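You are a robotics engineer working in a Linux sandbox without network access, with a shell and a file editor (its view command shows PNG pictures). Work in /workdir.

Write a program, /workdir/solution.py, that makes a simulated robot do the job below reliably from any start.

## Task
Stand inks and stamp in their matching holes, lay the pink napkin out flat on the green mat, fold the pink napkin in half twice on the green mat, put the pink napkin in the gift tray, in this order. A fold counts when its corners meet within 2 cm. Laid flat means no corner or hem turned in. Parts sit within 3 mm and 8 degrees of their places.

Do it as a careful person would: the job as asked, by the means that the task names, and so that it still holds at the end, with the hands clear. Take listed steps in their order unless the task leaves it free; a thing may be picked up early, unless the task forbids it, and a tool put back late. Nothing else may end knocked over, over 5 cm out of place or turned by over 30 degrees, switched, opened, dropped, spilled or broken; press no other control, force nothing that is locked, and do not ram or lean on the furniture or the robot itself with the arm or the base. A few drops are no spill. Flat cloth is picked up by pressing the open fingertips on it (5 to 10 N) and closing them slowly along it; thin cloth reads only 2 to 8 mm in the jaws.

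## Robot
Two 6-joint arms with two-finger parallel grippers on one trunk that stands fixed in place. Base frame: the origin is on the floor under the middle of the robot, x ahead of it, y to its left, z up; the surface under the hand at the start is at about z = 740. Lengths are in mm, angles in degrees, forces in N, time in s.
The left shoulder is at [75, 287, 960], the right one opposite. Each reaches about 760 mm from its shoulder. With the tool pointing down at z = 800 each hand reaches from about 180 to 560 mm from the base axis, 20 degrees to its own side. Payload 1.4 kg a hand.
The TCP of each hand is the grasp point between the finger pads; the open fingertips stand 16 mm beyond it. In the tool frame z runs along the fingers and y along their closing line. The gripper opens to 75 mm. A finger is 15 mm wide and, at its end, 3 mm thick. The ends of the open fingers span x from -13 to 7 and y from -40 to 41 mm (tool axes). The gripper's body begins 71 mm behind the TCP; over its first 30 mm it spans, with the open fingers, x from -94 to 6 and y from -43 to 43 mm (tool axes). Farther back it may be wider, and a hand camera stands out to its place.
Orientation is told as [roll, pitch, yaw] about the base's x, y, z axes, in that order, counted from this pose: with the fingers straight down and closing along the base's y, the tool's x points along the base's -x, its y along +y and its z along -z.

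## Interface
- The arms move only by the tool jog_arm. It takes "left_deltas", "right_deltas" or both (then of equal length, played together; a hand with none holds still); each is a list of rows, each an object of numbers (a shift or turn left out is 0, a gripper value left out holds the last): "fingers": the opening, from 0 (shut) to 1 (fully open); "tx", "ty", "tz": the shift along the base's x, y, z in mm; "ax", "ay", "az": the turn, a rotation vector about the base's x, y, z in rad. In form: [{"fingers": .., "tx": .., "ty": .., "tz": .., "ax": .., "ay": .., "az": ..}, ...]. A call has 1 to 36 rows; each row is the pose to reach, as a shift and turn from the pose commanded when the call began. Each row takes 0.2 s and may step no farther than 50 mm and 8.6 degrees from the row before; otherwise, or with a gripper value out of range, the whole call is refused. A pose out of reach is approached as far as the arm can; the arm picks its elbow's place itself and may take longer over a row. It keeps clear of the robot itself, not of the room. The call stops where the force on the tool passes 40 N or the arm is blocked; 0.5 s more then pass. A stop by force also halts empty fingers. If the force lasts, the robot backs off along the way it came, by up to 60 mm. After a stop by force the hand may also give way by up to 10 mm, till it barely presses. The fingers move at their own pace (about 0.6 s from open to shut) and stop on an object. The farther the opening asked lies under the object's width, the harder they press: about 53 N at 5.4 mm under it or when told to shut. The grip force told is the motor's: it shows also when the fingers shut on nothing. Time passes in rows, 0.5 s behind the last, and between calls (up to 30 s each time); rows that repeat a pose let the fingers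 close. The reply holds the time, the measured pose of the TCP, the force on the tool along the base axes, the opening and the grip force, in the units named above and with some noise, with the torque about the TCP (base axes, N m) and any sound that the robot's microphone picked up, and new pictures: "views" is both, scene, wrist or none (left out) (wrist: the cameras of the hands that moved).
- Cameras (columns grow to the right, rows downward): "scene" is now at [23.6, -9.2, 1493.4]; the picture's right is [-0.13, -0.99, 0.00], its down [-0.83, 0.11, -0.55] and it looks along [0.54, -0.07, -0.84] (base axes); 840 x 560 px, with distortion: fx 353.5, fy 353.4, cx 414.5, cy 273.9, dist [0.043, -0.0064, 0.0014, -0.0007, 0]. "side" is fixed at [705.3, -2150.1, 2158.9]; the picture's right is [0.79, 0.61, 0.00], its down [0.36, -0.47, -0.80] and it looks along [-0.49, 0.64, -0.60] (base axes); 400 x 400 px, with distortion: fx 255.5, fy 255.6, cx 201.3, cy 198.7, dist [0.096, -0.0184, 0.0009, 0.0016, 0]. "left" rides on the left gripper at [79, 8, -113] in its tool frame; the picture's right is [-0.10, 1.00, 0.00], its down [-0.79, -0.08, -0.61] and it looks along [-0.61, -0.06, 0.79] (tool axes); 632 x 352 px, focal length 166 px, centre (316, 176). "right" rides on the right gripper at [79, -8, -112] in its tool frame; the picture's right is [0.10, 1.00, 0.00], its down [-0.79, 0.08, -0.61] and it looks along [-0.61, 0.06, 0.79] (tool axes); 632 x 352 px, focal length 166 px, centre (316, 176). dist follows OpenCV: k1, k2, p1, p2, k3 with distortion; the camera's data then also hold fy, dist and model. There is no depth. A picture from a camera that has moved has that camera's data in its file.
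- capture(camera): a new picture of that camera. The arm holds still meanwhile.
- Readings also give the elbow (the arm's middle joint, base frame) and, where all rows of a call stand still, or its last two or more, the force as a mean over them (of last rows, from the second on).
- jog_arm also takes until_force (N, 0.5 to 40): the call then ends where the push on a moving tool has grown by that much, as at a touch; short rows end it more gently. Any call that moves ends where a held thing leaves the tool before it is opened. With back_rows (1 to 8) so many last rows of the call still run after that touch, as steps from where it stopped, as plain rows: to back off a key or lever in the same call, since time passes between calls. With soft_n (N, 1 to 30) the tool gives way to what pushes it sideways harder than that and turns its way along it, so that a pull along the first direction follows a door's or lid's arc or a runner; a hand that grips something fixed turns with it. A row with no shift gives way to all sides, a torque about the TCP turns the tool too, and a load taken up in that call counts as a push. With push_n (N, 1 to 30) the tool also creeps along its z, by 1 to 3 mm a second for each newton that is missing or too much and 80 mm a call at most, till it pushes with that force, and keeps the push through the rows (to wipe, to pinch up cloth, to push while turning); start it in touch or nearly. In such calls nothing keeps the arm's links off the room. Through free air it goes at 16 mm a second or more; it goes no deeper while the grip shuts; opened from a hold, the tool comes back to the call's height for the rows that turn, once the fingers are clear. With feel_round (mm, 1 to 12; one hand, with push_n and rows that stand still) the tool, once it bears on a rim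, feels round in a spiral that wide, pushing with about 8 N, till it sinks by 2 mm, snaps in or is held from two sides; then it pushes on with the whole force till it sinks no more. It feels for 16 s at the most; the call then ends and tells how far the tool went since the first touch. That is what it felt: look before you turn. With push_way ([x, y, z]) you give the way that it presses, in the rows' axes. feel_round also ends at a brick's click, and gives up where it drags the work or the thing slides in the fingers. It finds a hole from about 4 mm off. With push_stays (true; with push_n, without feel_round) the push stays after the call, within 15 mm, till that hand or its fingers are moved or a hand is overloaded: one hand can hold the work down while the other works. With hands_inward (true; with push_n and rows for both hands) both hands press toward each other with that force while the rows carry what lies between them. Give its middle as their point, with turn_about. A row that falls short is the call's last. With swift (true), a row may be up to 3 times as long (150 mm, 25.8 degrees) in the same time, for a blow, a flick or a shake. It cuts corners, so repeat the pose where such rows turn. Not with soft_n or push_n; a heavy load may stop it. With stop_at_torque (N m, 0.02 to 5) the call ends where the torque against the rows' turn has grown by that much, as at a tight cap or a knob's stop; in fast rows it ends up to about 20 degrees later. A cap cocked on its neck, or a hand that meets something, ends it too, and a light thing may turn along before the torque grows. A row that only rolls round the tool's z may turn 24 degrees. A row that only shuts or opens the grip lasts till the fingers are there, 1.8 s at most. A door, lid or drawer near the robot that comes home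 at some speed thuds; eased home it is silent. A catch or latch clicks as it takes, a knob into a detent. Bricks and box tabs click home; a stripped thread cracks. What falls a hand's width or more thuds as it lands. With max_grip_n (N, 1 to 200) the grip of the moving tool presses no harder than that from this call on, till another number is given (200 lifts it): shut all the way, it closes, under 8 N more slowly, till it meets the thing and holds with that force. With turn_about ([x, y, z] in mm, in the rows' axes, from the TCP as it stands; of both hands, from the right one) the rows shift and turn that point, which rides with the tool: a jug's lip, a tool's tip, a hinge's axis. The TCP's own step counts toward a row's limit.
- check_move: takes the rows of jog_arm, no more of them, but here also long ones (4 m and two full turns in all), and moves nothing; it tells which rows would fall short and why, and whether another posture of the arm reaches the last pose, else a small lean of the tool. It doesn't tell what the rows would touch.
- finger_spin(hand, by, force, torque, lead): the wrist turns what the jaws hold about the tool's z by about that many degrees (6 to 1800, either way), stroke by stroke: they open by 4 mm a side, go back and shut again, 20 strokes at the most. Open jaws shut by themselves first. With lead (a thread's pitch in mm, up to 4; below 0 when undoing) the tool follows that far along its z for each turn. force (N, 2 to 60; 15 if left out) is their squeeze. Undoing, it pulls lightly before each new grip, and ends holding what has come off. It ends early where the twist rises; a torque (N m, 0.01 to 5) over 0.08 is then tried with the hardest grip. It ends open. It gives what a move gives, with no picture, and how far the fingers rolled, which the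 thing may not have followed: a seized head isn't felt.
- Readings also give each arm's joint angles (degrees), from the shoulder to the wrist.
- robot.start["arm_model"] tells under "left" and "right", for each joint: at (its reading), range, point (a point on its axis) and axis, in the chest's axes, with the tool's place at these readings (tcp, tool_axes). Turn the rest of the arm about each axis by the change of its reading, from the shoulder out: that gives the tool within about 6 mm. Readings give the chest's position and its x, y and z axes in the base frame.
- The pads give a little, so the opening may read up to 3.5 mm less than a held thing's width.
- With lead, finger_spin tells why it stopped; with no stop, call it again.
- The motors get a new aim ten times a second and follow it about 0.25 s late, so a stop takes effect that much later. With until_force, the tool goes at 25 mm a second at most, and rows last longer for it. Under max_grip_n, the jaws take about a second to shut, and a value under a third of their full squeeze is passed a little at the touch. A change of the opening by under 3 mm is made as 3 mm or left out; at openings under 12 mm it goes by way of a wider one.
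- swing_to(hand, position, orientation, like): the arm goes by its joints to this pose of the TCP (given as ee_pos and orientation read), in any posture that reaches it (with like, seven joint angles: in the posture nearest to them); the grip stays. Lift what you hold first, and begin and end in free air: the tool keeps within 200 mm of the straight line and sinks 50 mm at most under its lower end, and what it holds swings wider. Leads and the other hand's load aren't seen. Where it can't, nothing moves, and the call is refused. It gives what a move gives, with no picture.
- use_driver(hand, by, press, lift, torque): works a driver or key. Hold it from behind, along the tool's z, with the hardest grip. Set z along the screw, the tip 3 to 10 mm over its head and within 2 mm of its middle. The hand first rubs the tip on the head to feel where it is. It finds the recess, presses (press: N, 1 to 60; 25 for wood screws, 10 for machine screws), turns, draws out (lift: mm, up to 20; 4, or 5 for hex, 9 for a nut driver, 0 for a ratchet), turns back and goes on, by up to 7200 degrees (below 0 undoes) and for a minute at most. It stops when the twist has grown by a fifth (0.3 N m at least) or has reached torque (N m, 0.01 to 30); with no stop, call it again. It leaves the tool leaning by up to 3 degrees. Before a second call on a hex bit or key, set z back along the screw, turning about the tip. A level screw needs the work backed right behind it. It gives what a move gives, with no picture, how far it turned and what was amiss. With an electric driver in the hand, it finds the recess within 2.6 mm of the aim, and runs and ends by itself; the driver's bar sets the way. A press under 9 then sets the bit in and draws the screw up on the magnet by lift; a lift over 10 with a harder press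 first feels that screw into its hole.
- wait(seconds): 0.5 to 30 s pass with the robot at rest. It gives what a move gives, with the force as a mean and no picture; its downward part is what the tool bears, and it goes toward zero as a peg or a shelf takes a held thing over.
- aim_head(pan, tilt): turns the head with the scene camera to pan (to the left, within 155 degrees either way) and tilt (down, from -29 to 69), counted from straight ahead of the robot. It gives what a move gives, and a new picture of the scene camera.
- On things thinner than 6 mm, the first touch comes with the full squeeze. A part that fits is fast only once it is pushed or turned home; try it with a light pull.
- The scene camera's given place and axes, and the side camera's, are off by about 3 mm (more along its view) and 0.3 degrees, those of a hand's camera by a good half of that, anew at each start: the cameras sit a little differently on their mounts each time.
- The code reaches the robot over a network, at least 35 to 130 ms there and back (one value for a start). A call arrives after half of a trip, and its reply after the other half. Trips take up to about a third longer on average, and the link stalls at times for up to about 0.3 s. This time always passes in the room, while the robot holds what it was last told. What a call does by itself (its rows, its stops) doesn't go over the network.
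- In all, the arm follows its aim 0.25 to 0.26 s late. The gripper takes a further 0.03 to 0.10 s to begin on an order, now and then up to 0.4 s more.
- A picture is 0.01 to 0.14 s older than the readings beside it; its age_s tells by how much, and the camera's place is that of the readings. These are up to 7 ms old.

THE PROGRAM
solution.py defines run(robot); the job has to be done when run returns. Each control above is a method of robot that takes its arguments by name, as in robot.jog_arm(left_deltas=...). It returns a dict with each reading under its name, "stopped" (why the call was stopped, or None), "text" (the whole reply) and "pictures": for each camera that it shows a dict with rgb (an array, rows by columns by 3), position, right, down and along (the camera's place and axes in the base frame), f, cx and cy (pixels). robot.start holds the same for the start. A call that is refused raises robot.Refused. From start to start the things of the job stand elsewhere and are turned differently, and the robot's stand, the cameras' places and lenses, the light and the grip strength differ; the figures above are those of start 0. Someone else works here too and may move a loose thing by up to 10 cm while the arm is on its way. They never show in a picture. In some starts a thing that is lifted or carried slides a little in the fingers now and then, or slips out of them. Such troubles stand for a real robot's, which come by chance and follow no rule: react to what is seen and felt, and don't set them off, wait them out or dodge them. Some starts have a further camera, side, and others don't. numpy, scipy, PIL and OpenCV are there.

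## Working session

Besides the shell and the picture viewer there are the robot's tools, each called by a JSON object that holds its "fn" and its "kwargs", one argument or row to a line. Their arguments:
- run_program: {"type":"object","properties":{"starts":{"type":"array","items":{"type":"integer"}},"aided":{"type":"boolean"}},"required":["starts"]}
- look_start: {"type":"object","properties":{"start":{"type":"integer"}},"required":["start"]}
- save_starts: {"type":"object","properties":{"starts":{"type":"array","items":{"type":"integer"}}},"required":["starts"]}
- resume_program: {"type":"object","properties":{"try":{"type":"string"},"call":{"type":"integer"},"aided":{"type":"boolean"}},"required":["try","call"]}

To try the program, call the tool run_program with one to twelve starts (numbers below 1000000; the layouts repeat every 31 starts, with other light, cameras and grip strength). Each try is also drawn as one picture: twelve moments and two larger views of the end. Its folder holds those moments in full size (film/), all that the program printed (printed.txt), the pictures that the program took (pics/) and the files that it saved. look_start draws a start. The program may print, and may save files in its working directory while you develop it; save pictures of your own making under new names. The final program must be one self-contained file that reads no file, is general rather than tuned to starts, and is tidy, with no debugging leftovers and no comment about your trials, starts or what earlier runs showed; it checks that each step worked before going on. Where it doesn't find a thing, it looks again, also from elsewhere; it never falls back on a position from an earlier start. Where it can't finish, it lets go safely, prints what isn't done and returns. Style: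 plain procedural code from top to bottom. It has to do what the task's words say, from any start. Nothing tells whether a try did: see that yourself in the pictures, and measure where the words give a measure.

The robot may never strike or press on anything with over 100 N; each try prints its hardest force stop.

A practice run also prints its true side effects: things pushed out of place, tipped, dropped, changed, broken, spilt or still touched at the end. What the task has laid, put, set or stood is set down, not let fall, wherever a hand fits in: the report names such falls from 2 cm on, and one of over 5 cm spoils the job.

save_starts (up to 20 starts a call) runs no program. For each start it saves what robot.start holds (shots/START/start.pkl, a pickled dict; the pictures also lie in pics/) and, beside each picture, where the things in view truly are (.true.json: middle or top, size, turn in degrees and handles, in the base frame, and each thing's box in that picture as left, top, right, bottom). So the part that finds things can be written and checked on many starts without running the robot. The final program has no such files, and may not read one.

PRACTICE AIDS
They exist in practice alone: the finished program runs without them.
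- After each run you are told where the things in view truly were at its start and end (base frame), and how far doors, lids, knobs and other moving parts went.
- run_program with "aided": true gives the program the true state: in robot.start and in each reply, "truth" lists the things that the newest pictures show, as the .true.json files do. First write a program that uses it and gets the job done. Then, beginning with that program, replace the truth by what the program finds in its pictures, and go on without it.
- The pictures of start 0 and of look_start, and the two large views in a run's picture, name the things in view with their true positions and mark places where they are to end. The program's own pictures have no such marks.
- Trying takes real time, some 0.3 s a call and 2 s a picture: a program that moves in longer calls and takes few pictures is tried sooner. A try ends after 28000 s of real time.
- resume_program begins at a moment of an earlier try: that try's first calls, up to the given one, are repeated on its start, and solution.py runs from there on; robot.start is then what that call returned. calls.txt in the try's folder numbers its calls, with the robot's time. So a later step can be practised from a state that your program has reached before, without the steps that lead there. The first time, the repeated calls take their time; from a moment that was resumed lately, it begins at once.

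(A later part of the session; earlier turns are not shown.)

{"fn": "run_program", "kwargs": {
  "starts": [62,63,64,66,67,70,71,73,74,75,76,81],
  "aided": true
}}

```text
start 62: the program ran to its end; ended at 1220 s after 702 calls; force stops 0; side effects: none; picture: runs/095_start62/film.png
truly, at the start (base frame, mm): gift tray middle [485.0, 254.0, 754.0], turned 125.0 degrees; blue ink bottle middle [426.0, -379.0, 769.0], turned -170.0 degrees; red ink bottle middle [383.0, -316.0, 769.0], turned 7.0 degrees; yellow ink bottle middle [519.0, -343.0, 769.0], turned 130.0 degrees; green ink bottle middle [367.0, -524.0, 769.0], turned 126.0 degrees; snowflake stamp middle [317.0, -191.0, 767.0], turned -138.0 degrees; pink napkin middle [664.0, -273.0, 758.0], its own corners [[612.0, -191.0, 744.0], [620.0, -289.0, 741.0], [736.0, -415.0, 741.0], [676.0, -217.0, 756.0]], 24% lying open; green mat top [525.0, -50.0, 742.0], turned -90.0 degrees; gift tray top [459.0, 236.0, 745.0], turned 125.0 degrees; green album page middle [447.0, -565.0, 755.0], turned -87.0 degrees; white album page middle [447.0, -703.0, 755.0], turned -89.0 degrees; purple album page middle [533.0, -565.0, 755.0], turned -88.0 degrees; ribbed drying rest middle [535.0, -565.0, 746.0], turned -90.0 degrees; album front cover middle [536.0, -703.0, 756.0], turned -92.0 degrees; ribbed drying rest middle [535.0, -703.0, 746.0], turned -90.0 degrees
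truly, at the end (base frame, mm): gift tray middle [486.0, 256.0, 755.0], turned 125.0 degrees; blue ink bottle middle [619.0, 252.0, 773.0], turned -77.0 degrees; red ink bottle middle [596.0, 284.0, 773.0], turned 44.0 degrees; yellow ink bottle middle [574.0, 315.0, 773.0], turned 171.0 degrees; green ink bottle middle [552.0, 348.0, 773.0], turned -161.0 degrees; snowflake stamp middle [528.0, 382.0, 771.0], turned -99.0 degrees; pink napkin middle [461.0, 249.0, 749.0], its own corners [[435.0, 141.0, 748.0], [443.0, 153.0, 762.0], [451.0, 143.0, 750.0], [441.0, 140.0, 748.0]], 27% lying open; green mat top [525.0, -50.0, 742.0], turned -90.0 degrees; gift tray top [460.0, 238.0, 746.0], turned 125.0 degrees
35, 141, 748], [443, 153, 762], [451, 143, 750], [441, 140, 748]] 
[702 1220s r1701] JUDGE home [20 10 17  6 16 19] rect [161 174] area 161 sides [170 155 161 161] [[88, 77, 87, 90], [81, 90, 97, 87]] [ 6 20  8  6]
[702 1220s r1701] in tray 8.0 14.40875244140625
[702 1220s r1701] FINISHED []
Done.

start 63: the program ran to its end; ended at 1373 s after 787 calls; force stops 0; side effects: kit tray is still touched; picture: runs/095_start63/film.png
truly, at the start (base frame, mm): gift tray middle [519.0, 330.0, 754.0], turned -34.0 degrees; blue ink bottle middle [284.0, -362.0, 769.0], turned 91.0 degrees; red ink bottle middle [367.0, -340.0, 769.0], turned -122.0 degrees; yellow ink bottle middle [296.0, -278.0, 769.0], turned 63.0 degrees; green ink bottle middle [357.0, -425.0, 769.0], turned 3.0 degrees; snowflake stamp middle [275.0, -224.0, 767.0], turned -166.0 degrees; pink napkin middle [514.0, -218.0, 758.0], its own corners [[489.0, -134.0, 744.0], [484.0, -225.0, 741.0], [539.0, -379.0, 741.0], [571.0, -147.0, 743.0]], 28% lying open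; green mat top [425.0, 0.0, 742.0], turned -90.0 degrees; gift tray top [537.0, 356.0, 745.0], turned -34.0 degrees; green album page middle [346.0, -515.0, 755.0], turned -87.0 degrees; purple album page middle [432.0, -515.0, 755.0], turned -88.0 degrees; ribbed drying rest middle [435.0, -515.0, 746.0], turned -90.0 degrees; red album page middle [518.0, -515.0, 755.0], turned -91.0 degrees
truly, at the end (base frame, mm): gift tray middle [305.0, 202.0, 1119.0], turned -90.0 degrees; blue ink bottle middle [203.0, 283.0, 1086.0], turned 117.0 degrees; red ink bottle middle [203.0, 244.0, 1084.0], turned -101.0 degrees; yellow ink bottle middle [203.0, 205.0, 1082.0], turned 78.0 degrees; green ink bottle middle [203.0, 166.0, 1080.0], turned 52.0 degrees; snowflake stamp middle [204.0, 125.0, 1076.0], turned -151.0 degrees; pink napkin middle [431.0, -21.0, 746.0], its own corners [[508.0, -94.0, 744.0], [508.0, -92.0, 750.0], [505.0, -96.0, 750.0], [501.0, -97.0, 743.0]], 25% lying open; green mat top [425.0, 0.0, 742.0], turned -90.0 degrees; gift tray top [337.0, 201.0, 1127.0], turned -90.0 degrees; green album page middle [346.0, -515.0, 755.0], turned -87.0 degrees; purple album page middle [432.0, -515.0, 755.0], turned -88.0 degrees; ribbed drying rest middle [435.0, -515.0, 746.0], turned -90.0 degrees
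ime.time() - DEV['T0'] > DEV.get('limit', 3300): DEV['limit'] = 1e9; raise TimeoutError('dev limit')
                                                                             ^^^^^^^^^^^^^^^^^^^^^^^^^^^^^^^
TimeoutError: dev limit

Not done: putting it in the tray; leaving the tray in its place

start 64: the program ran to its end; ended at 1568 s after 885 calls; force stops 0; side effects: none; picture: runs/095_start64/film.png
truly, at the start (base frame, mm): gift tray middle [388.0, 220.0, 754.0], turned -149.0 degrees; blue ink bottle middle [219.0, -226.0, 769.0], turned 35.0 degrees; red ink bottle middle [311.0, -356.0, 769.0], turned 108.0 degrees; yellow ink bottle middle [404.0, -383.0, 769.0], turned -34.0 degrees; green ink bottle middle [258.0, -396.0, 769.0], turned 0.0 degrees; snowflake stamp middle [424.0, -454.0, 767.0], turned 18.0 degrees; pink napkin middle [561.0, -326.0, 756.0], its own corners [[530.0, -233.0, 744.0], [513.0, -313.0, 741.0], [552.0, -492.0, 741.0], [644.0, -270.0, 741.0]], 32% lying open; green mat top [425.0, -100.0, 742.0], turned -90.0 degrees; gift tray top [405.0, 194.0, 746.0], turned -149.0 degrees; green album page middle [346.0, -615.0, 755.0], turned -87.0 degrees
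truly, at the end (base frame, mm): gift tray middle [383.0, 273.0, 753.0], turned -178.0 degrees; blue ink bottle middle [461.0, 381.0, 773.0], turned 150.0 degrees; red ink bottle middle [422.0, 380.0, 773.0], turned -145.0 degrees; yellow ink bottle middle [383.0, 380.0, 773.0], turned 76.0 degrees; green ink bottle middle [344.0, 378.0, 773.0], turned 120.0 degrees; snowflake stamp middle [303.0, 377.0, 771.0], turned 138.0 degrees; pink napkin middle [384.0, -120.0, 743.0], its own corners [[225.0, -275.0, 745.0], [528.0, -260.0, 743.0], [545.0, 28.0, 743.0], [243.0, 24.0, 743.0]], 99% lying open; green mat top [425.0, -100.0, 742.0], turned -90.0 degrees; gift tray top [384.0, 242.0, 744.0], turned -178.0 degrees; green album page middle [346.0, -615.0, 755.0], turned -87.0 degrees
^^^^^^^^
  File "solution.py", line 2319, in call
    if time.time() - DEV['T0'] > DEV.get('limit', 3300): DEV['limit'] = 1e9; raise TimeoutError('dev limit')
                                                                             ^^^^^^^^^^^^^^^^^^^^^^^^^^^^^^^
TimeoutError: dev limit

Done.

start 66: the program ran to its end; ended at 1054 s after 630 calls; force stops 0; side effects: none; picture: runs/095_start66/film.png
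truly, at the start (base frame, mm): gift tray middle [388.0, 236.0, 754.0], turned -106.0 degrees; blue ink bottle middle [435.0, -433.0, 769.0], turned 65.0 degrees; red ink bottle middle [354.0, -455.0, 769.0], turned -106.0 degrees; yellow ink bottle middle [290.0, -471.0, 769.0], turned -139.0 degrees; green ink bottle middle [312.0, -333.0, 769.0], turned 13.0 degrees; snowflake stamp middle [221.0, -222.0, 767.0], turned -95.0 degrees; pink napkin middle [548.0, -344.0, 757.0], its own corners [[505.0, -264.0, 743.0], [503.0, -348.0, 741.0], [618.0, -449.0, 741.0], [654.0, -279.0, 741.0]], 30% lying open; green mat top [425.0, -100.0, 742.0], turned -90.0 degrees; gift tray top [418.0, 228.0, 745.0], turned -106.0 degrees
truly, at the end (base frame, mm): gift tray middle [388.0, 236.0, 754.0], turned -107.0 degrees; blue ink bottle middle [310.0, 344.0, 773.0], turned -175.0 degrees; red ink bottle middle [298.0, 306.0, 773.0], turned -56.0 degrees; yellow ink bottle middle [287.0, 269.0, 773.0], turned -83.0 degrees; green ink bottle middle [276.0, 231.0, 773.0], turned 178.0 degrees; snowflake stamp middle [264.0, 193.0, 771.0], turned -136.0 degrees; pink napkin middle [397.0, 223.0, 748.0], its own corners [[423.0, 119.0, 749.0], [425.0, 119.0, 747.0], [445.0, 126.0, 748.0], [436.0, 126.0, 746.0]], 27% lying open; green mat top [425.0, -100.0, 742.0], turned -90.0 degrees; gift tray top [418.0, 227.0, 745.0], turned -107.0 degrees; green album page middle [346.0, -615.0, 755.0], turned -87.0 degrees
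[[423, 119, 749], [425, 119, 747], [445, 126, 748], [436, 126, 746]] 
[630 1053s r1457] JUDGE home [ 2  9 21 15 23 13] rect [164 166] area 159 sides [158 169 161 157] [[129, 129, 120, 121], [52, 54, 73, 64]] [7 5 6 4]
[630 1053s r1457] in tray 4.0 8.299560546875
[630 1053s r1457] FINISHED []
Done.

start 67: the program ran to its end; ended at 1488 s after 844 calls; force stops 4, the hardest at 48 N; side effects: kit napkin is still touched; picture: runs/095_start67/film.png
truly, at the start (base frame, mm): gift tray middle [440.0, 441.0, 754.0], turned -171.0 degrees; blue ink bottle middle [275.0, -201.0, 769.0], turned -77.0 degrees; red ink bottle middle [406.0, -221.0, 769.0], turned -121.0 degrees; yellow ink bottle middle [370.0, -312.0, 769.0], turned 100.0 degrees; green ink bottle middle [299.0, -318.0, 769.0], turned 144.0 degrees; snowflake stamp middle [328.0, -230.0, 767.0], turned -169.0 degrees; pink napkin middle [574.0, -107.0, 759.0], its own corners [[539.0, -14.0, 743.0], [517.0, -111.0, 741.0], [622.0, -247.0, 741.0], [688.0, -46.0, 741.0]], 35% lying open; green mat top [425.0, 100.0, 742.0], turned -90.0 degrees; gift tray top [445.0, 410.0, 745.0], turned -171.0 degrees; green album page middle [346.0, -415.0, 755.0], turned -87.0 degrees; purple album page middle [432.0, -415.0, 755.0], turned -88.0 degrees; ribbed drying rest middle [435.0, -415.0, 746.0], turned -90.0 degrees; red album page middle [518.0, -415.0, 755.0], turned -91.0 degrees
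truly, at the end (base frame, mm): gift tray middle [429.0, 462.0, 753.0], turned -179.0 degrees; blue ink bottle middle [508.0, 569.0, 773.0], turned 45.0 degrees; red ink bottle middle [469.0, 569.0, 773.0], turned -16.0 degrees; yellow ink bottle middle [430.0, 569.0, 773.0], turned -147.0 degrees; green ink bottle middle [391.0, 569.0, 773.0], turned -109.0 degrees; snowflake stamp middle [350.0, 567.0, 771.0], turned -75.0 degrees; pink napkin middle [277.0, -17.0, 1071.0], its own corners [[321.0, -147.0, 1188.0], [323.0, 99.0, 1182.0], [280.0, 134.0, 922.0], [275.0, -160.0, 917.0]], 22% lying open; green mat top [425.0, 100.0, 742.0], turned -90.0 degrees; gift tray top [429.0, 431.0, 744.0], turned -179.0 degrees
s now the measured one
stopped: stopped in row 7 (right hand): the force on the tool passed its limit at 48 N (the readings are from after the stop); the commanded pose is now the measured one
Not done: laying the napkin flat; folding it twice; putting it in the tray; leaving the tray in its place

start 70: the program ran to its end; ended at 1510 s after 830 calls; force stops 1, the hardest at 40 N; side effects: none; picture: runs/095_start70/film.png
truly, at the start (base frame, mm): gift tray middle [521.0, 309.0, 755.0], turned 25.0 degrees; blue ink bottle middle [523.0, -349.0, 769.0], turned 76.0 degrees; red ink bottle middle [274.0, -296.0, 769.0], turned 121.0 degrees; yellow ink bottle middle [411.0, -350.0, 769.0], turned -147.0 degrees; green ink bottle middle [257.0, -187.0, 769.0], turned 107.0 degrees; snowflake stamp middle [377.0, -240.0, 767.0], turned 41.0 degrees; pink napkin middle [551.0, -159.0, 757.0], its own corners [[526.0, -67.0, 744.0], [514.0, -161.0, 741.0], [577.0, -300.0, 741.0], [653.0, -97.0, 743.0]], 33% lying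 open; green mat top [475.0, 50.0, 742.0], turned -90.0 degrees; gift tray top [508.0, 337.0, 745.0], turned 25.0 degrees; green album page middle [396.0, -465.0, 755.0], turned -87.0 degrees; white album page middle [396.0, -603.0, 755.0], turned -89.0 degrees; purple album page middle [482.0, -465.0, 755.0], turned -88.0 degrees; ribbed drying rest middle [485.0, -465.0, 746.0], turned -90.0 degrees; album front cover middle [486.0, -603.0, 756.0], turned -92.0 degrees; ribbed drying rest middle [485.0, -603.0, 746.0], turned -90.0 degrees; red album page middle [568.0, -465.0, 755.0], turned -91.0 degrees
truly, at the end (base frame, mm): gift tray middle [518.0, 310.0, 755.0], turned 25.0 degrees; blue ink bottle middle [490.0, 179.0, 775.0], turned 148.0 degrees; red ink bottle middle [525.0, 196.0, 775.0], turned -122.0 degrees; yellow ink bottle middle [561.0, 212.0, 775.0], turned -19.0 degrees; green ink bottle middle [597.0, 229.0, 775.0], turned -170.0 degrees; snowflake stamp middle [634.0, 247.0, 773.0], turned 125.0 degrees; pink napkin middle [523.0, 333.0, 749.0], its own corners [[427.0, 355.0, 751.0], [451.0, 347.0, 761.0], [417.0, 372.0, 746.0], [420.0, 370.0, 748.0]], 26% lying open; green mat top [475.0, 50.0, 742.0], turned -90.0 degrees; gift tray top [505.0, 338.0, 746.0], turned 25.0 degrees; green album page middle [396.0, -465.0, 755.0], turned -87.0 degrees; purple album page middle [482.0, -465.0, 755.0], turned -88.0 degrees; ribbed drying rest middle [485.0, -465.0, 746.0], turned -90.0 degrees; white album page middle [396.0, -603.0, 755.0], turned -89.0 degrees
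], [451, 347, 761], [417, 372, 746], [420, 370, 748]] 
[830 1510s r2051] JUDGE home [27  4 44 16 20 40] rect [161 174] area 160 sides [156 156 159 177] [[-105, -93, -124, -121], [116, 138, 109, 112]] [ 9 19  4  6]
[830 1510s r2051] in tray 1.0 14.021774291992188
[830 1510s r2051] FINISHED []
Done.

start 71: the program ran to its end; ended at 1612 s after 907 calls; force stops 0; side effects: none; picture: runs/095_start71/film.png
truly, at the start (base frame, mm): gift tray middle [460.0, 289.0, 754.0], turned 151.0 degrees; blue ink bottle middle [371.0, -315.0, 769.0], turned -159.0 degrees; red ink bottle middle [319.0, -334.0, 769.0], turned 6.0 degrees; yellow ink bottle middle [401.0, -419.0, 769.0], turned -99.0 degrees; green ink bottle middle [227.0, -267.0, 769.0], turned 31.0 degrees; snowflake stamp middle [251.0, -456.0, 767.0], turned 11.0 degrees; pink napkin middle [528.0, -196.0, 758.0], its own corners [[497.0, -117.0, 744.0], [505.0, -222.0, 741.0], [606.0, -317.0, 741.0], [547.0, -148.0, 768.0]], 20% lying open; green mat top [425.0, 0.0, 742.0], turned -90.0 degrees; gift tray top [445.0, 261.0, 746.0], turned 151.0 degrees; green album page middle [346.0, -515.0, 755.0], turned -87.0 degrees; purple album page middle [432.0, -515.0, 755.0], turned -88.0 degrees; ribbed drying rest middle [435.0, -515.0, 746.0], turned -90.0 degrees; red album page middle [518.0, -515.0, 755.0], turned -91.0 degrees
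truly, at the end (base frame, mm): gift tray middle [439.0, 370.0, 753.0], turned 177.0 degrees; blue ink bottle middle [525.0, 472.0, 773.0], turned -30.0 degrees; red ink bottle middle [486.0, 474.0, 773.0], turned 110.0 degrees; yellow ink bottle middle [447.0, 476.0, 773.0], turned 17.0 degrees; green ink bottle middle [408.0, 478.0, 773.0], turned 169.0 degrees; snowflake stamp middle [367.0, 481.0, 771.0], turned 148.0 degrees; pink napkin middle [378.0, 28.0, 744.0], its own corners [[537.0, -125.0, 754.0], [226.0, -131.0, 741.0], [218.0, 182.0, 745.0], [505.0, 155.0, 756.0]], 96% lying open; green mat top [425.0, 0.0, 742.0], turned -90.0 degrees; gift tray top [437.0, 339.0, 744.0], turned 177.0 degrees; green album page middle [346.0, -515.0, 755.0], turned -87.0 degrees; purple album page middle [432.0, -515.0, 755.0], turned -88.0 degrees; ribbed drying rest middle [435.0, -515.0, 746.0], turned -90.0 degrees
3300): DEV['limit'] = 1e9; raise TimeoutError('dev limit')
                                                                             ^^^^^^^^^^^^^^^^^^^^^^^^^^^^^^^
TimeoutError: dev limit

Not done: laying the napkin flat; folding it twice; putting it in the tray; leaving the tray in its place

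start 73: the program ran to its end; ended at 1449 s after 813 calls; force stops 1, the hardest at 40 N; side effects: none; picture: runs/095_start73/film.png
truly, at the start (base frame, mm): gift tray middle [479.0, 272.0, 755.0], turned -105.0 degrees; blue ink bottle middle [481.0, -333.0, 769.0], turned -167.0 degrees; red ink bottle middle [375.0, -333.0, 769.0], turned 103.0 degrees; yellow ink bottle middle [283.0, -252.0, 769.0], turned 163.0 degrees; green ink bottle middle [399.0, -273.0, 769.0], turned -94.0 degrees; snowflake stamp middle [241.0, -376.0, 767.0], turned -6.0 degrees; pink napkin middle [539.0, -152.0, 758.0], its own corners [[510.0, -65.0, 744.0], [503.0, -162.0, 741.0], [554.0, -315.0, 741.0], [601.0, -90.0, 743.0]], 28% lying open; green mat top [425.0, 50.0, 742.0], turned -90.0 degrees; gift tray top [509.0, 263.0, 746.0], turned -105.0 degrees; green album page middle [346.0, -465.0, 755.0], turned -87.0 degrees; purple album page middle [432.0, -465.0, 755.0], turned -88.0 degrees; ribbed drying rest middle [435.0, -465.0, 746.0], turned -90.0 degrees; red album page middle [518.0, -465.0, 755.0], turned -91.0 degrees
truly, at the end (base frame, mm): gift tray middle [465.0, 420.0, 753.0], turned -106.0 degrees; blue ink bottle middle [385.0, 526.0, 773.0], turned -55.0 degrees; red ink bottle middle [374.0, 488.0, 773.0], turned -92.0 degrees; yellow ink bottle middle [364.0, 451.0, 773.0], turned 175.0 degrees; green ink bottle middle [353.0, 412.0, 773.0], turned -69.0 degrees; snowflake stamp middle [342.0, 373.0, 771.0], turned 81.0 degrees; pink napkin middle [477.0, 38.0, 743.0], its own corners [[623.0, -124.0, 741.0], [317.0, -112.0, 748.0], [322.0, 198.0, 745.0], [635.0, 190.0, 741.0]], 98% lying open; green mat top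 [425.0, 50.0, 742.0], turned -90.0 degrees; gift tray top [495.0, 412.0, 744.0], turned -106.0 degrees; green album page middle [346.0, -465.0, 755.0], turned -87.0 degrees; purple album page middle [432.0, -465.0, 755.0], turned -88.0 degrees; ribbed drying rest middle [435.0, -465.0, 746.0], turned -90.0 degrees; white album page middle [346.0, -603.0, 755.0], turned -89.0 degrees
3300): DEV['limit'] = 1e9; raise TimeoutError('dev limit')
                                                                             ^^^^^^^^^^^^^^^^^^^^^^^^^^^^^^^
TimeoutError: dev limit

Not done: laying the napkin flat; folding it twice; putting it in the tray; leaving the tray in its place

start 74: the program ran to its end; ended at 1484 s after 854 calls; force stops 1, the hardest at 40 N; side effects: none; picture: runs/095_start74/film.png
truly, at the start (base frame, mm): gift tray middle [527.0, 441.0, 753.0], turned 86.0 degrees; blue ink bottle middle [293.0, -225.0, 769.0], turned 163.0 degrees; red ink bottle middle [413.0, -245.0, 769.0], turned 160.0 degrees; yellow ink bottle middle [461.0, -322.0, 769.0], turned -49.0 degrees; green ink bottle middle [352.0, -220.0, 769.0], turned -1.0 degrees; snowflake stamp middle [395.0, -333.0, 767.0], turned 3.0 degrees; pink napkin middle [587.0, -209.0, 758.0], its own corners [[543.0, -123.0, 744.0], [531.0, -212.0, 741.0], [647.0, -341.0, 741.0], [688.0, -144.0, 741.0]], 31% lying open; green mat top [475.0, 50.0, 742.0], turned -90.0 degrees; gift tray top [496.0, 443.0, 744.0], turned 86.0 degrees; green album page middle [397.0, -465.0, 755.0], turned -87.0 degrees
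truly, at the end (base frame, mm): gift tray middle [528.0, 439.0, 753.0], turned 86.0 degrees; blue ink bottle middle [629.0, 353.0, 773.0], turned -70.0 degrees; red ink bottle middle [632.0, 391.0, 773.0], turned -71.0 degrees; yellow ink bottle middle [634.0, 430.0, 773.0], turned 94.0 degrees; green ink bottle middle [636.0, 469.0, 773.0], turned 107.0 degrees; snowflake stamp middle [639.0, 511.0, 771.0], turned 125.0 degrees; pink napkin middle [495.0, 468.0, 748.0], its own corners [[409.0, 409.0, 751.0], [425.0, 421.0, 751.0], [403.0, 414.0, 745.0], [421.0, 422.0, 750.0]], 25% lying open; green mat top [475.0, 50.0, 742.0], turned -90.0 degrees; gift tray top [497.0, 441.0, 744.0], turned 86.0 degrees; green album page middle [397.0, -465.0, 755.0], turned -87.0 degrees; purple album page middle [483.0, -465.0, 755.0], turned -88.0 degrees
 751], [425, 421, 751], [403, 414, 745], [421, 422, 750]] 
[854 1483s r1916] JUDGE home [20 20 23 17  9  4] rect [163 166] area 158 sides [164 163 162 148] [[-161, -170, -167, -171], [103, 120, 98, 117]] [9 9 3 8]
[854 1483s r1916] in tray 1.0 7.8865814208984375
[854 1483s r1916] FINISHED []
Done.

start 75: the program ran to its end; ended at 1158 s after 678 calls; force stops 0; side effects: none; picture: runs/095_start75/film.png
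truly, at the start (base frame, mm): gift tray middle [424.0, 329.0, 754.0], turned -2.0 degrees; blue ink bottle middle [321.0, -279.0, 769.0], turned -85.0 degrees; red ink bottle middle [342.0, -345.0, 769.0], turned 163.0 degrees; yellow ink bottle middle [306.0, -449.0, 769.0], turned 153.0 degrees; green ink bottle middle [467.0, -261.0, 769.0], turned 113.0 degrees; snowflake stamp middle [414.0, -290.0, 767.0], turned -121.0 degrees; pink napkin middle [604.0, -270.0, 754.0], its own corners [[577.0, -184.0, 744.0], [597.0, -289.0, 741.0], [681.0, -388.0, 741.0], [679.0, -206.0, 741.0]], 28% lying open; green mat top [475.0, 0.0, 742.0], turned -90.0 degrees; gift tray top [425.0, 360.0, 745.0], turned -2.0 degrees; green album page middle [396.0, -515.0, 755.0], turned -87.0 degrees; purple album page middle [482.0, -515.0, 755.0], turned -88.0 degrees; ribbed drying rest middle [485.0, -515.0, 746.0], turned -90.0 degrees; red album page middle [568.0, -515.0, 755.0], turned -91.0 degrees
truly, at the end (base frame, mm): gift tray middle [417.0, 328.0, 754.0], turned -3.0 degrees; blue ink bottle middle [332.0, 226.0, 775.0], turned -2.0 degrees; red ink bottle middle [371.0, 224.0, 775.0], turned -100.0 degrees; yellow ink bottle middle [410.0, 223.0, 775.0], turned -87.0 degrees; green ink bottle middle [449.0, 221.0, 775.0], turned -165.0 degrees; snowflake stamp middle [491.0, 219.0, 773.0], turned -34.0 degrees; pink napkin middle [440.0, 362.0, 748.0], its own corners [[371.0, 442.0, 746.0], [374.0, 448.0, 747.0], [382.0, 449.0, 750.0], [372.0, 442.0, 745.0]], 26% lying open; green mat top [475.0, 0.0, 742.0], turned -90.0 degrees; gift tray top [418.0, 359.0, 745.0], turned -3.0 degrees; green album page middle [396.0, -515.0, 755.0], turned -87.0 degrees
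42, 746], [374, 448, 747], [382, 449, 750], [372, 442, 745]] 
[678 1158s r1642] JUDGE home [ 6 13  8  1 13  6] rect [164 167] area 160 sides [165 160 153 166] [[-189, -194, -193, -188], [69, 74, 82, 70]] [4 5 8 3]
[678 1158s r1642] in tray -4.0 8.600753784179688
[678 1158s r1642] FINISHED []
Done.

start 76: the program ran to its end; ended at 1592 s after 908 calls; force stops 0; side effects: none; picture: runs/095_start76/film.png
truly, at the start (base frame, mm): gift tray middle [413.0, 344.0, 754.0], turned 170.0 degrees; blue ink bottle middle [276.0, -484.0, 769.0], turned 154.0 degrees; red ink bottle middle [274.0, -245.0, 769.0], turned -97.0 degrees; yellow ink bottle middle [409.0, -284.0, 769.0], turned -40.0 degrees; green ink bottle middle [354.0, -275.0, 769.0], turned -129.0 degrees; snowflake stamp middle [269.0, -364.0, 767.0], turned 159.0 degrees; pink napkin middle [520.0, -192.0, 761.0], its own corners [[495.0, -108.0, 743.0], [473.0, -192.0, 743.0], [552.0, -338.0, 741.0], [555.0, -131.0, 768.0]], 22% lying open; green mat top [425.0, 0.0, 742.0], turned -90.0 degrees; gift tray top [408.0, 314.0, 745.0], turned 170.0 degrees; green album page middle [346.0, -515.0, 755.0], turned -87.0 degrees; purple album page middle [432.0, -515.0, 755.0], turned -88.0 degrees; white album page middle [346.0, -653.0, 755.0], turned -89.0 degrees; ribbed drying rest middle [435.0, -515.0, 746.0], turned -90.0 degrees; album front cover middle [436.0, -653.0, 756.0], turned -92.0 degrees; ribbed drying rest middle [435.0, -653.0, 746.0], turned -90.0 degrees; red album page middle [518.0, -515.0, 755.0], turned -91.0 degrees
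truly, at the end (base frame, mm): gift tray middle [406.0, 370.0, 753.0], turned -176.0 degrees; blue ink bottle middle [479.0, 482.0, 773.0], turned -42.0 degrees; red ink bottle middle [440.0, 479.0, 773.0], turned -8.0 degrees; yellow ink bottle middle [401.0, 477.0, 773.0], turned 53.0 degrees; green ink bottle middle [362.0, 474.0, 773.0], turned -26.0 degrees; snowflake stamp middle [321.0, 471.0, 771.0], turned -61.0 degrees; pink napkin middle [456.0, -6.0, 746.0], its own corners [[354.0, 165.0, 746.0], [607.0, 128.0, 743.0], [583.0, -136.0, 743.0], [308.0, -111.0, 743.0]], 87% lying open; green mat top [425.0, 0.0, 742.0], turned -90.0 degrees; gift tray top [408.0, 339.0, 744.0], turned -176.0 degrees; green album page middle [346.0, -515.0, 755.0], turned -87.0 degrees; purple album page middle [432.0, -515.0, 755.0], turned -88.0 degrees; ribbed drying rest middle [435.0, -515.0, 746.0], turned -90.0 degrees
3300): DEV['limit'] = 1e9; raise TimeoutError('dev limit')
                                                                             ^^^^^^^^^^^^^^^^^^^^^^^^^^^^^^^
TimeoutError: dev limit

Not done: laying the napkin flat; folding it twice; putting it in the tray; leaving the tray in its place

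start 81: the program ran to its end; ended at 1195 s after 705 calls; force stops 1, the hardest at 40 N; side effects: none; picture: runs/095_start81/film.png
truly, at the start (base frame, mm): gift tray middle [450.0, 241.0, 754.0], turned 33.0 degrees; blue ink bottle middle [349.0, -399.0, 769.0], turned -121.0 degrees; red ink bottle middle [221.0, -220.0, 770.0], turned -146.0 degrees; yellow ink bottle middle [380.0, -307.0, 769.0], turned -82.0 degrees; green ink bottle middle [284.0, -402.0, 769.0], turned -113.0 degrees; snowflake stamp middle [258.0, -344.0, 767.0], turned -121.0 degrees; pink napkin middle [587.0, -311.0, 758.0], its own corners [[580.0, -218.0, 743.0], [535.0, -298.0, 741.0], [593.0, -438.0, 741.0], [650.0, -275.0, 743.0]], 26% lying open; green mat top [425.0, -50.0, 742.0], turned -90.0 degrees; gift tray top [433.0, 267.0, 745.0], turned 33.0 degrees; green album page middle [346.0, -565.0, 755.0], turned -87.0 degrees; purple album page middle [432.0, -565.0, 755.0], turned -88.0 degrees; ribbed drying rest middle [435.0, -565.0, 746.0], turned -90.0 degrees; red album page middle [518.0, -565.0, 755.0], turned -91.0 degrees
truly, at the end (base frame, mm): gift tray middle [451.0, 237.0, 754.0], turned 33.0 degrees; blue ink bottle middle [442.0, 104.0, 775.0], turned 16.0 degrees; red ink bottle middle [475.0, 126.0, 775.0], turned -156.0 degrees; yellow ink bottle middle [508.0, 147.0, 775.0], turned 72.0 degrees; green ink bottle middle [540.0, 168.0, 775.0], turned 30.0 degrees; snowflake stamp middle [575.0, 191.0, 773.0], turned 16.0 degrees; pink napkin middle [443.0, 263.0, 749.0], its own corners [[330.0, 269.0, 746.0], [342.0, 280.0, 750.0], [340.0, 287.0, 745.0], [342.0, 284.0, 746.0]], 27% lying open; green mat top [425.0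, -50.0, 742.0], turned -90.0 degrees; gift tray top [434.0, 263.0, 745.0], turned 33.0 degrees; green album page middle [346.0, -565.0, 755.0], turned -87.0 degrees
30, 269, 746], [342, 280, 750], [340, 287, 745], [342, 284, 746]] 
[705 1194s r1855] JUDGE home [16  3  8 19 20  5] rect [163 177] area 164 sides [166 155 177 165] [[-34, -43, -50, -47], [7, 20, 19, 21]] [4 8 3 4]
[705 1194s r1855] in tray 5.0 17.442230224609375
[705 1194s r1855] FINISHED []
Done.
```

```bash
cd /workdir/dev; wc -l p*.py exp67.py harness.py explib.py; cat exp67.py
```

```text
   592 p1_base.py
   183 p2_see.py
   481 p3_parts.py
   618 p4_cloth.py
   186 p5_fold.py
   195 p6_tray.py
    49 p7_main.py
    18 pk.py
    22 plan.py
    43 exp67.py
    54 harness.py
    48 explib.py
  2489 total
DEV['limit']=2100
RNG=np.random.default_rng()
def pick(o): return o[RNG.integers(len(o))]
_pack=pack_napkin
def pack_napkin(S,undone):
    _pack(S,undone);say('FINISHED',undone)
    while time.time()-DEV['T0']<1400:
        take_out(S);_pack(S,undone);say('FINISHED',undone)
_pinch_once=pinch_once
def pinch_once(S,bites,opening,force,play):
    if opening!=70 or len(bites)<2: return _pinch_once(S,bites,opening,force,play)
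    v=pick([1,2,2]);say('VARIANT',v)
    if v==1: return _pinch_once(S,bites,opening,force,play)
    if not come_down(S,bites,opening): return
    press_at(S,bites,force,play)
    def close(to,pressed):
        for k in range(6):
            rows=max(round((max(width(S,s) for s in bites)-to)/5)+1,2)
            steps={s:np.linspace(width(S,s),to,rows+1)[1:] for s in bites}
            if grip(S,{s:np.where(v<4,0,v) for s,v in steps.items()},rows=rows): break
            if pressed: press(S,bites,force)
    close(28,True);fr=abreast(bites['left'][0],bites['right'][0])[0];g=to_frame(fr,corners(S))[:,0].round()
    move(S,over(bites,14),hold=2);move(S,over(bites,5),hold=1);settle(S,bites,1.5,2)
    close(0,False)
    move(S,over(bites,28),step=12,hold=1)
    say('pinch',opening,force,'gathered',g,S['misses'],[width(S,s) for s in bites])
def uvz(S,fr): return np.c_[to_frame(fr,corners(S)),nap()[:,2]-742].T.round().astype(int).tolist()
def even_up(S,line):
    for n in range(5):
        fr,gap=open_corner(line)
        if gap<(9 if n==0 else 12) or misfit(line,158,156)>36: break
        kind=pick(['on','on','on','edge']);g=min(gap,40);share=pick([0.7,1.0,1.3])
        if kind=='on':
            depth=pick([8,13,20]);opening=g+2*depth-15;force=pick([3,6,10]);by=min(max(share*(g-4),8),opening-6)
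            if opening<18: depth+=(18-opening)/2;opening=18;by=min(max(share*(g-4),8),opening-6)
        else:
            depth=4;opening=min(g+42,75);force=2;by=6+max(share*(g-4),8)
        a=uvz(S,fr);g0=gaps().max();S['tag']='nudge'
        nudge(S,fr,depth,opening,by,force)
        line=look_at_napkin(S,z=CLOTH_Z+2);b=uvz(S,fr)
        say('NUDGE',n,kind,'d',round(depth),'op',round(opening),'by',round(by),'F',force,'est %d>%d'%(gap,open_corner(line)[1]),'true %d>%d'%(g0,gaps().max()),a,b)
    S['tag']='evened';judged(S,line)
    return line
```

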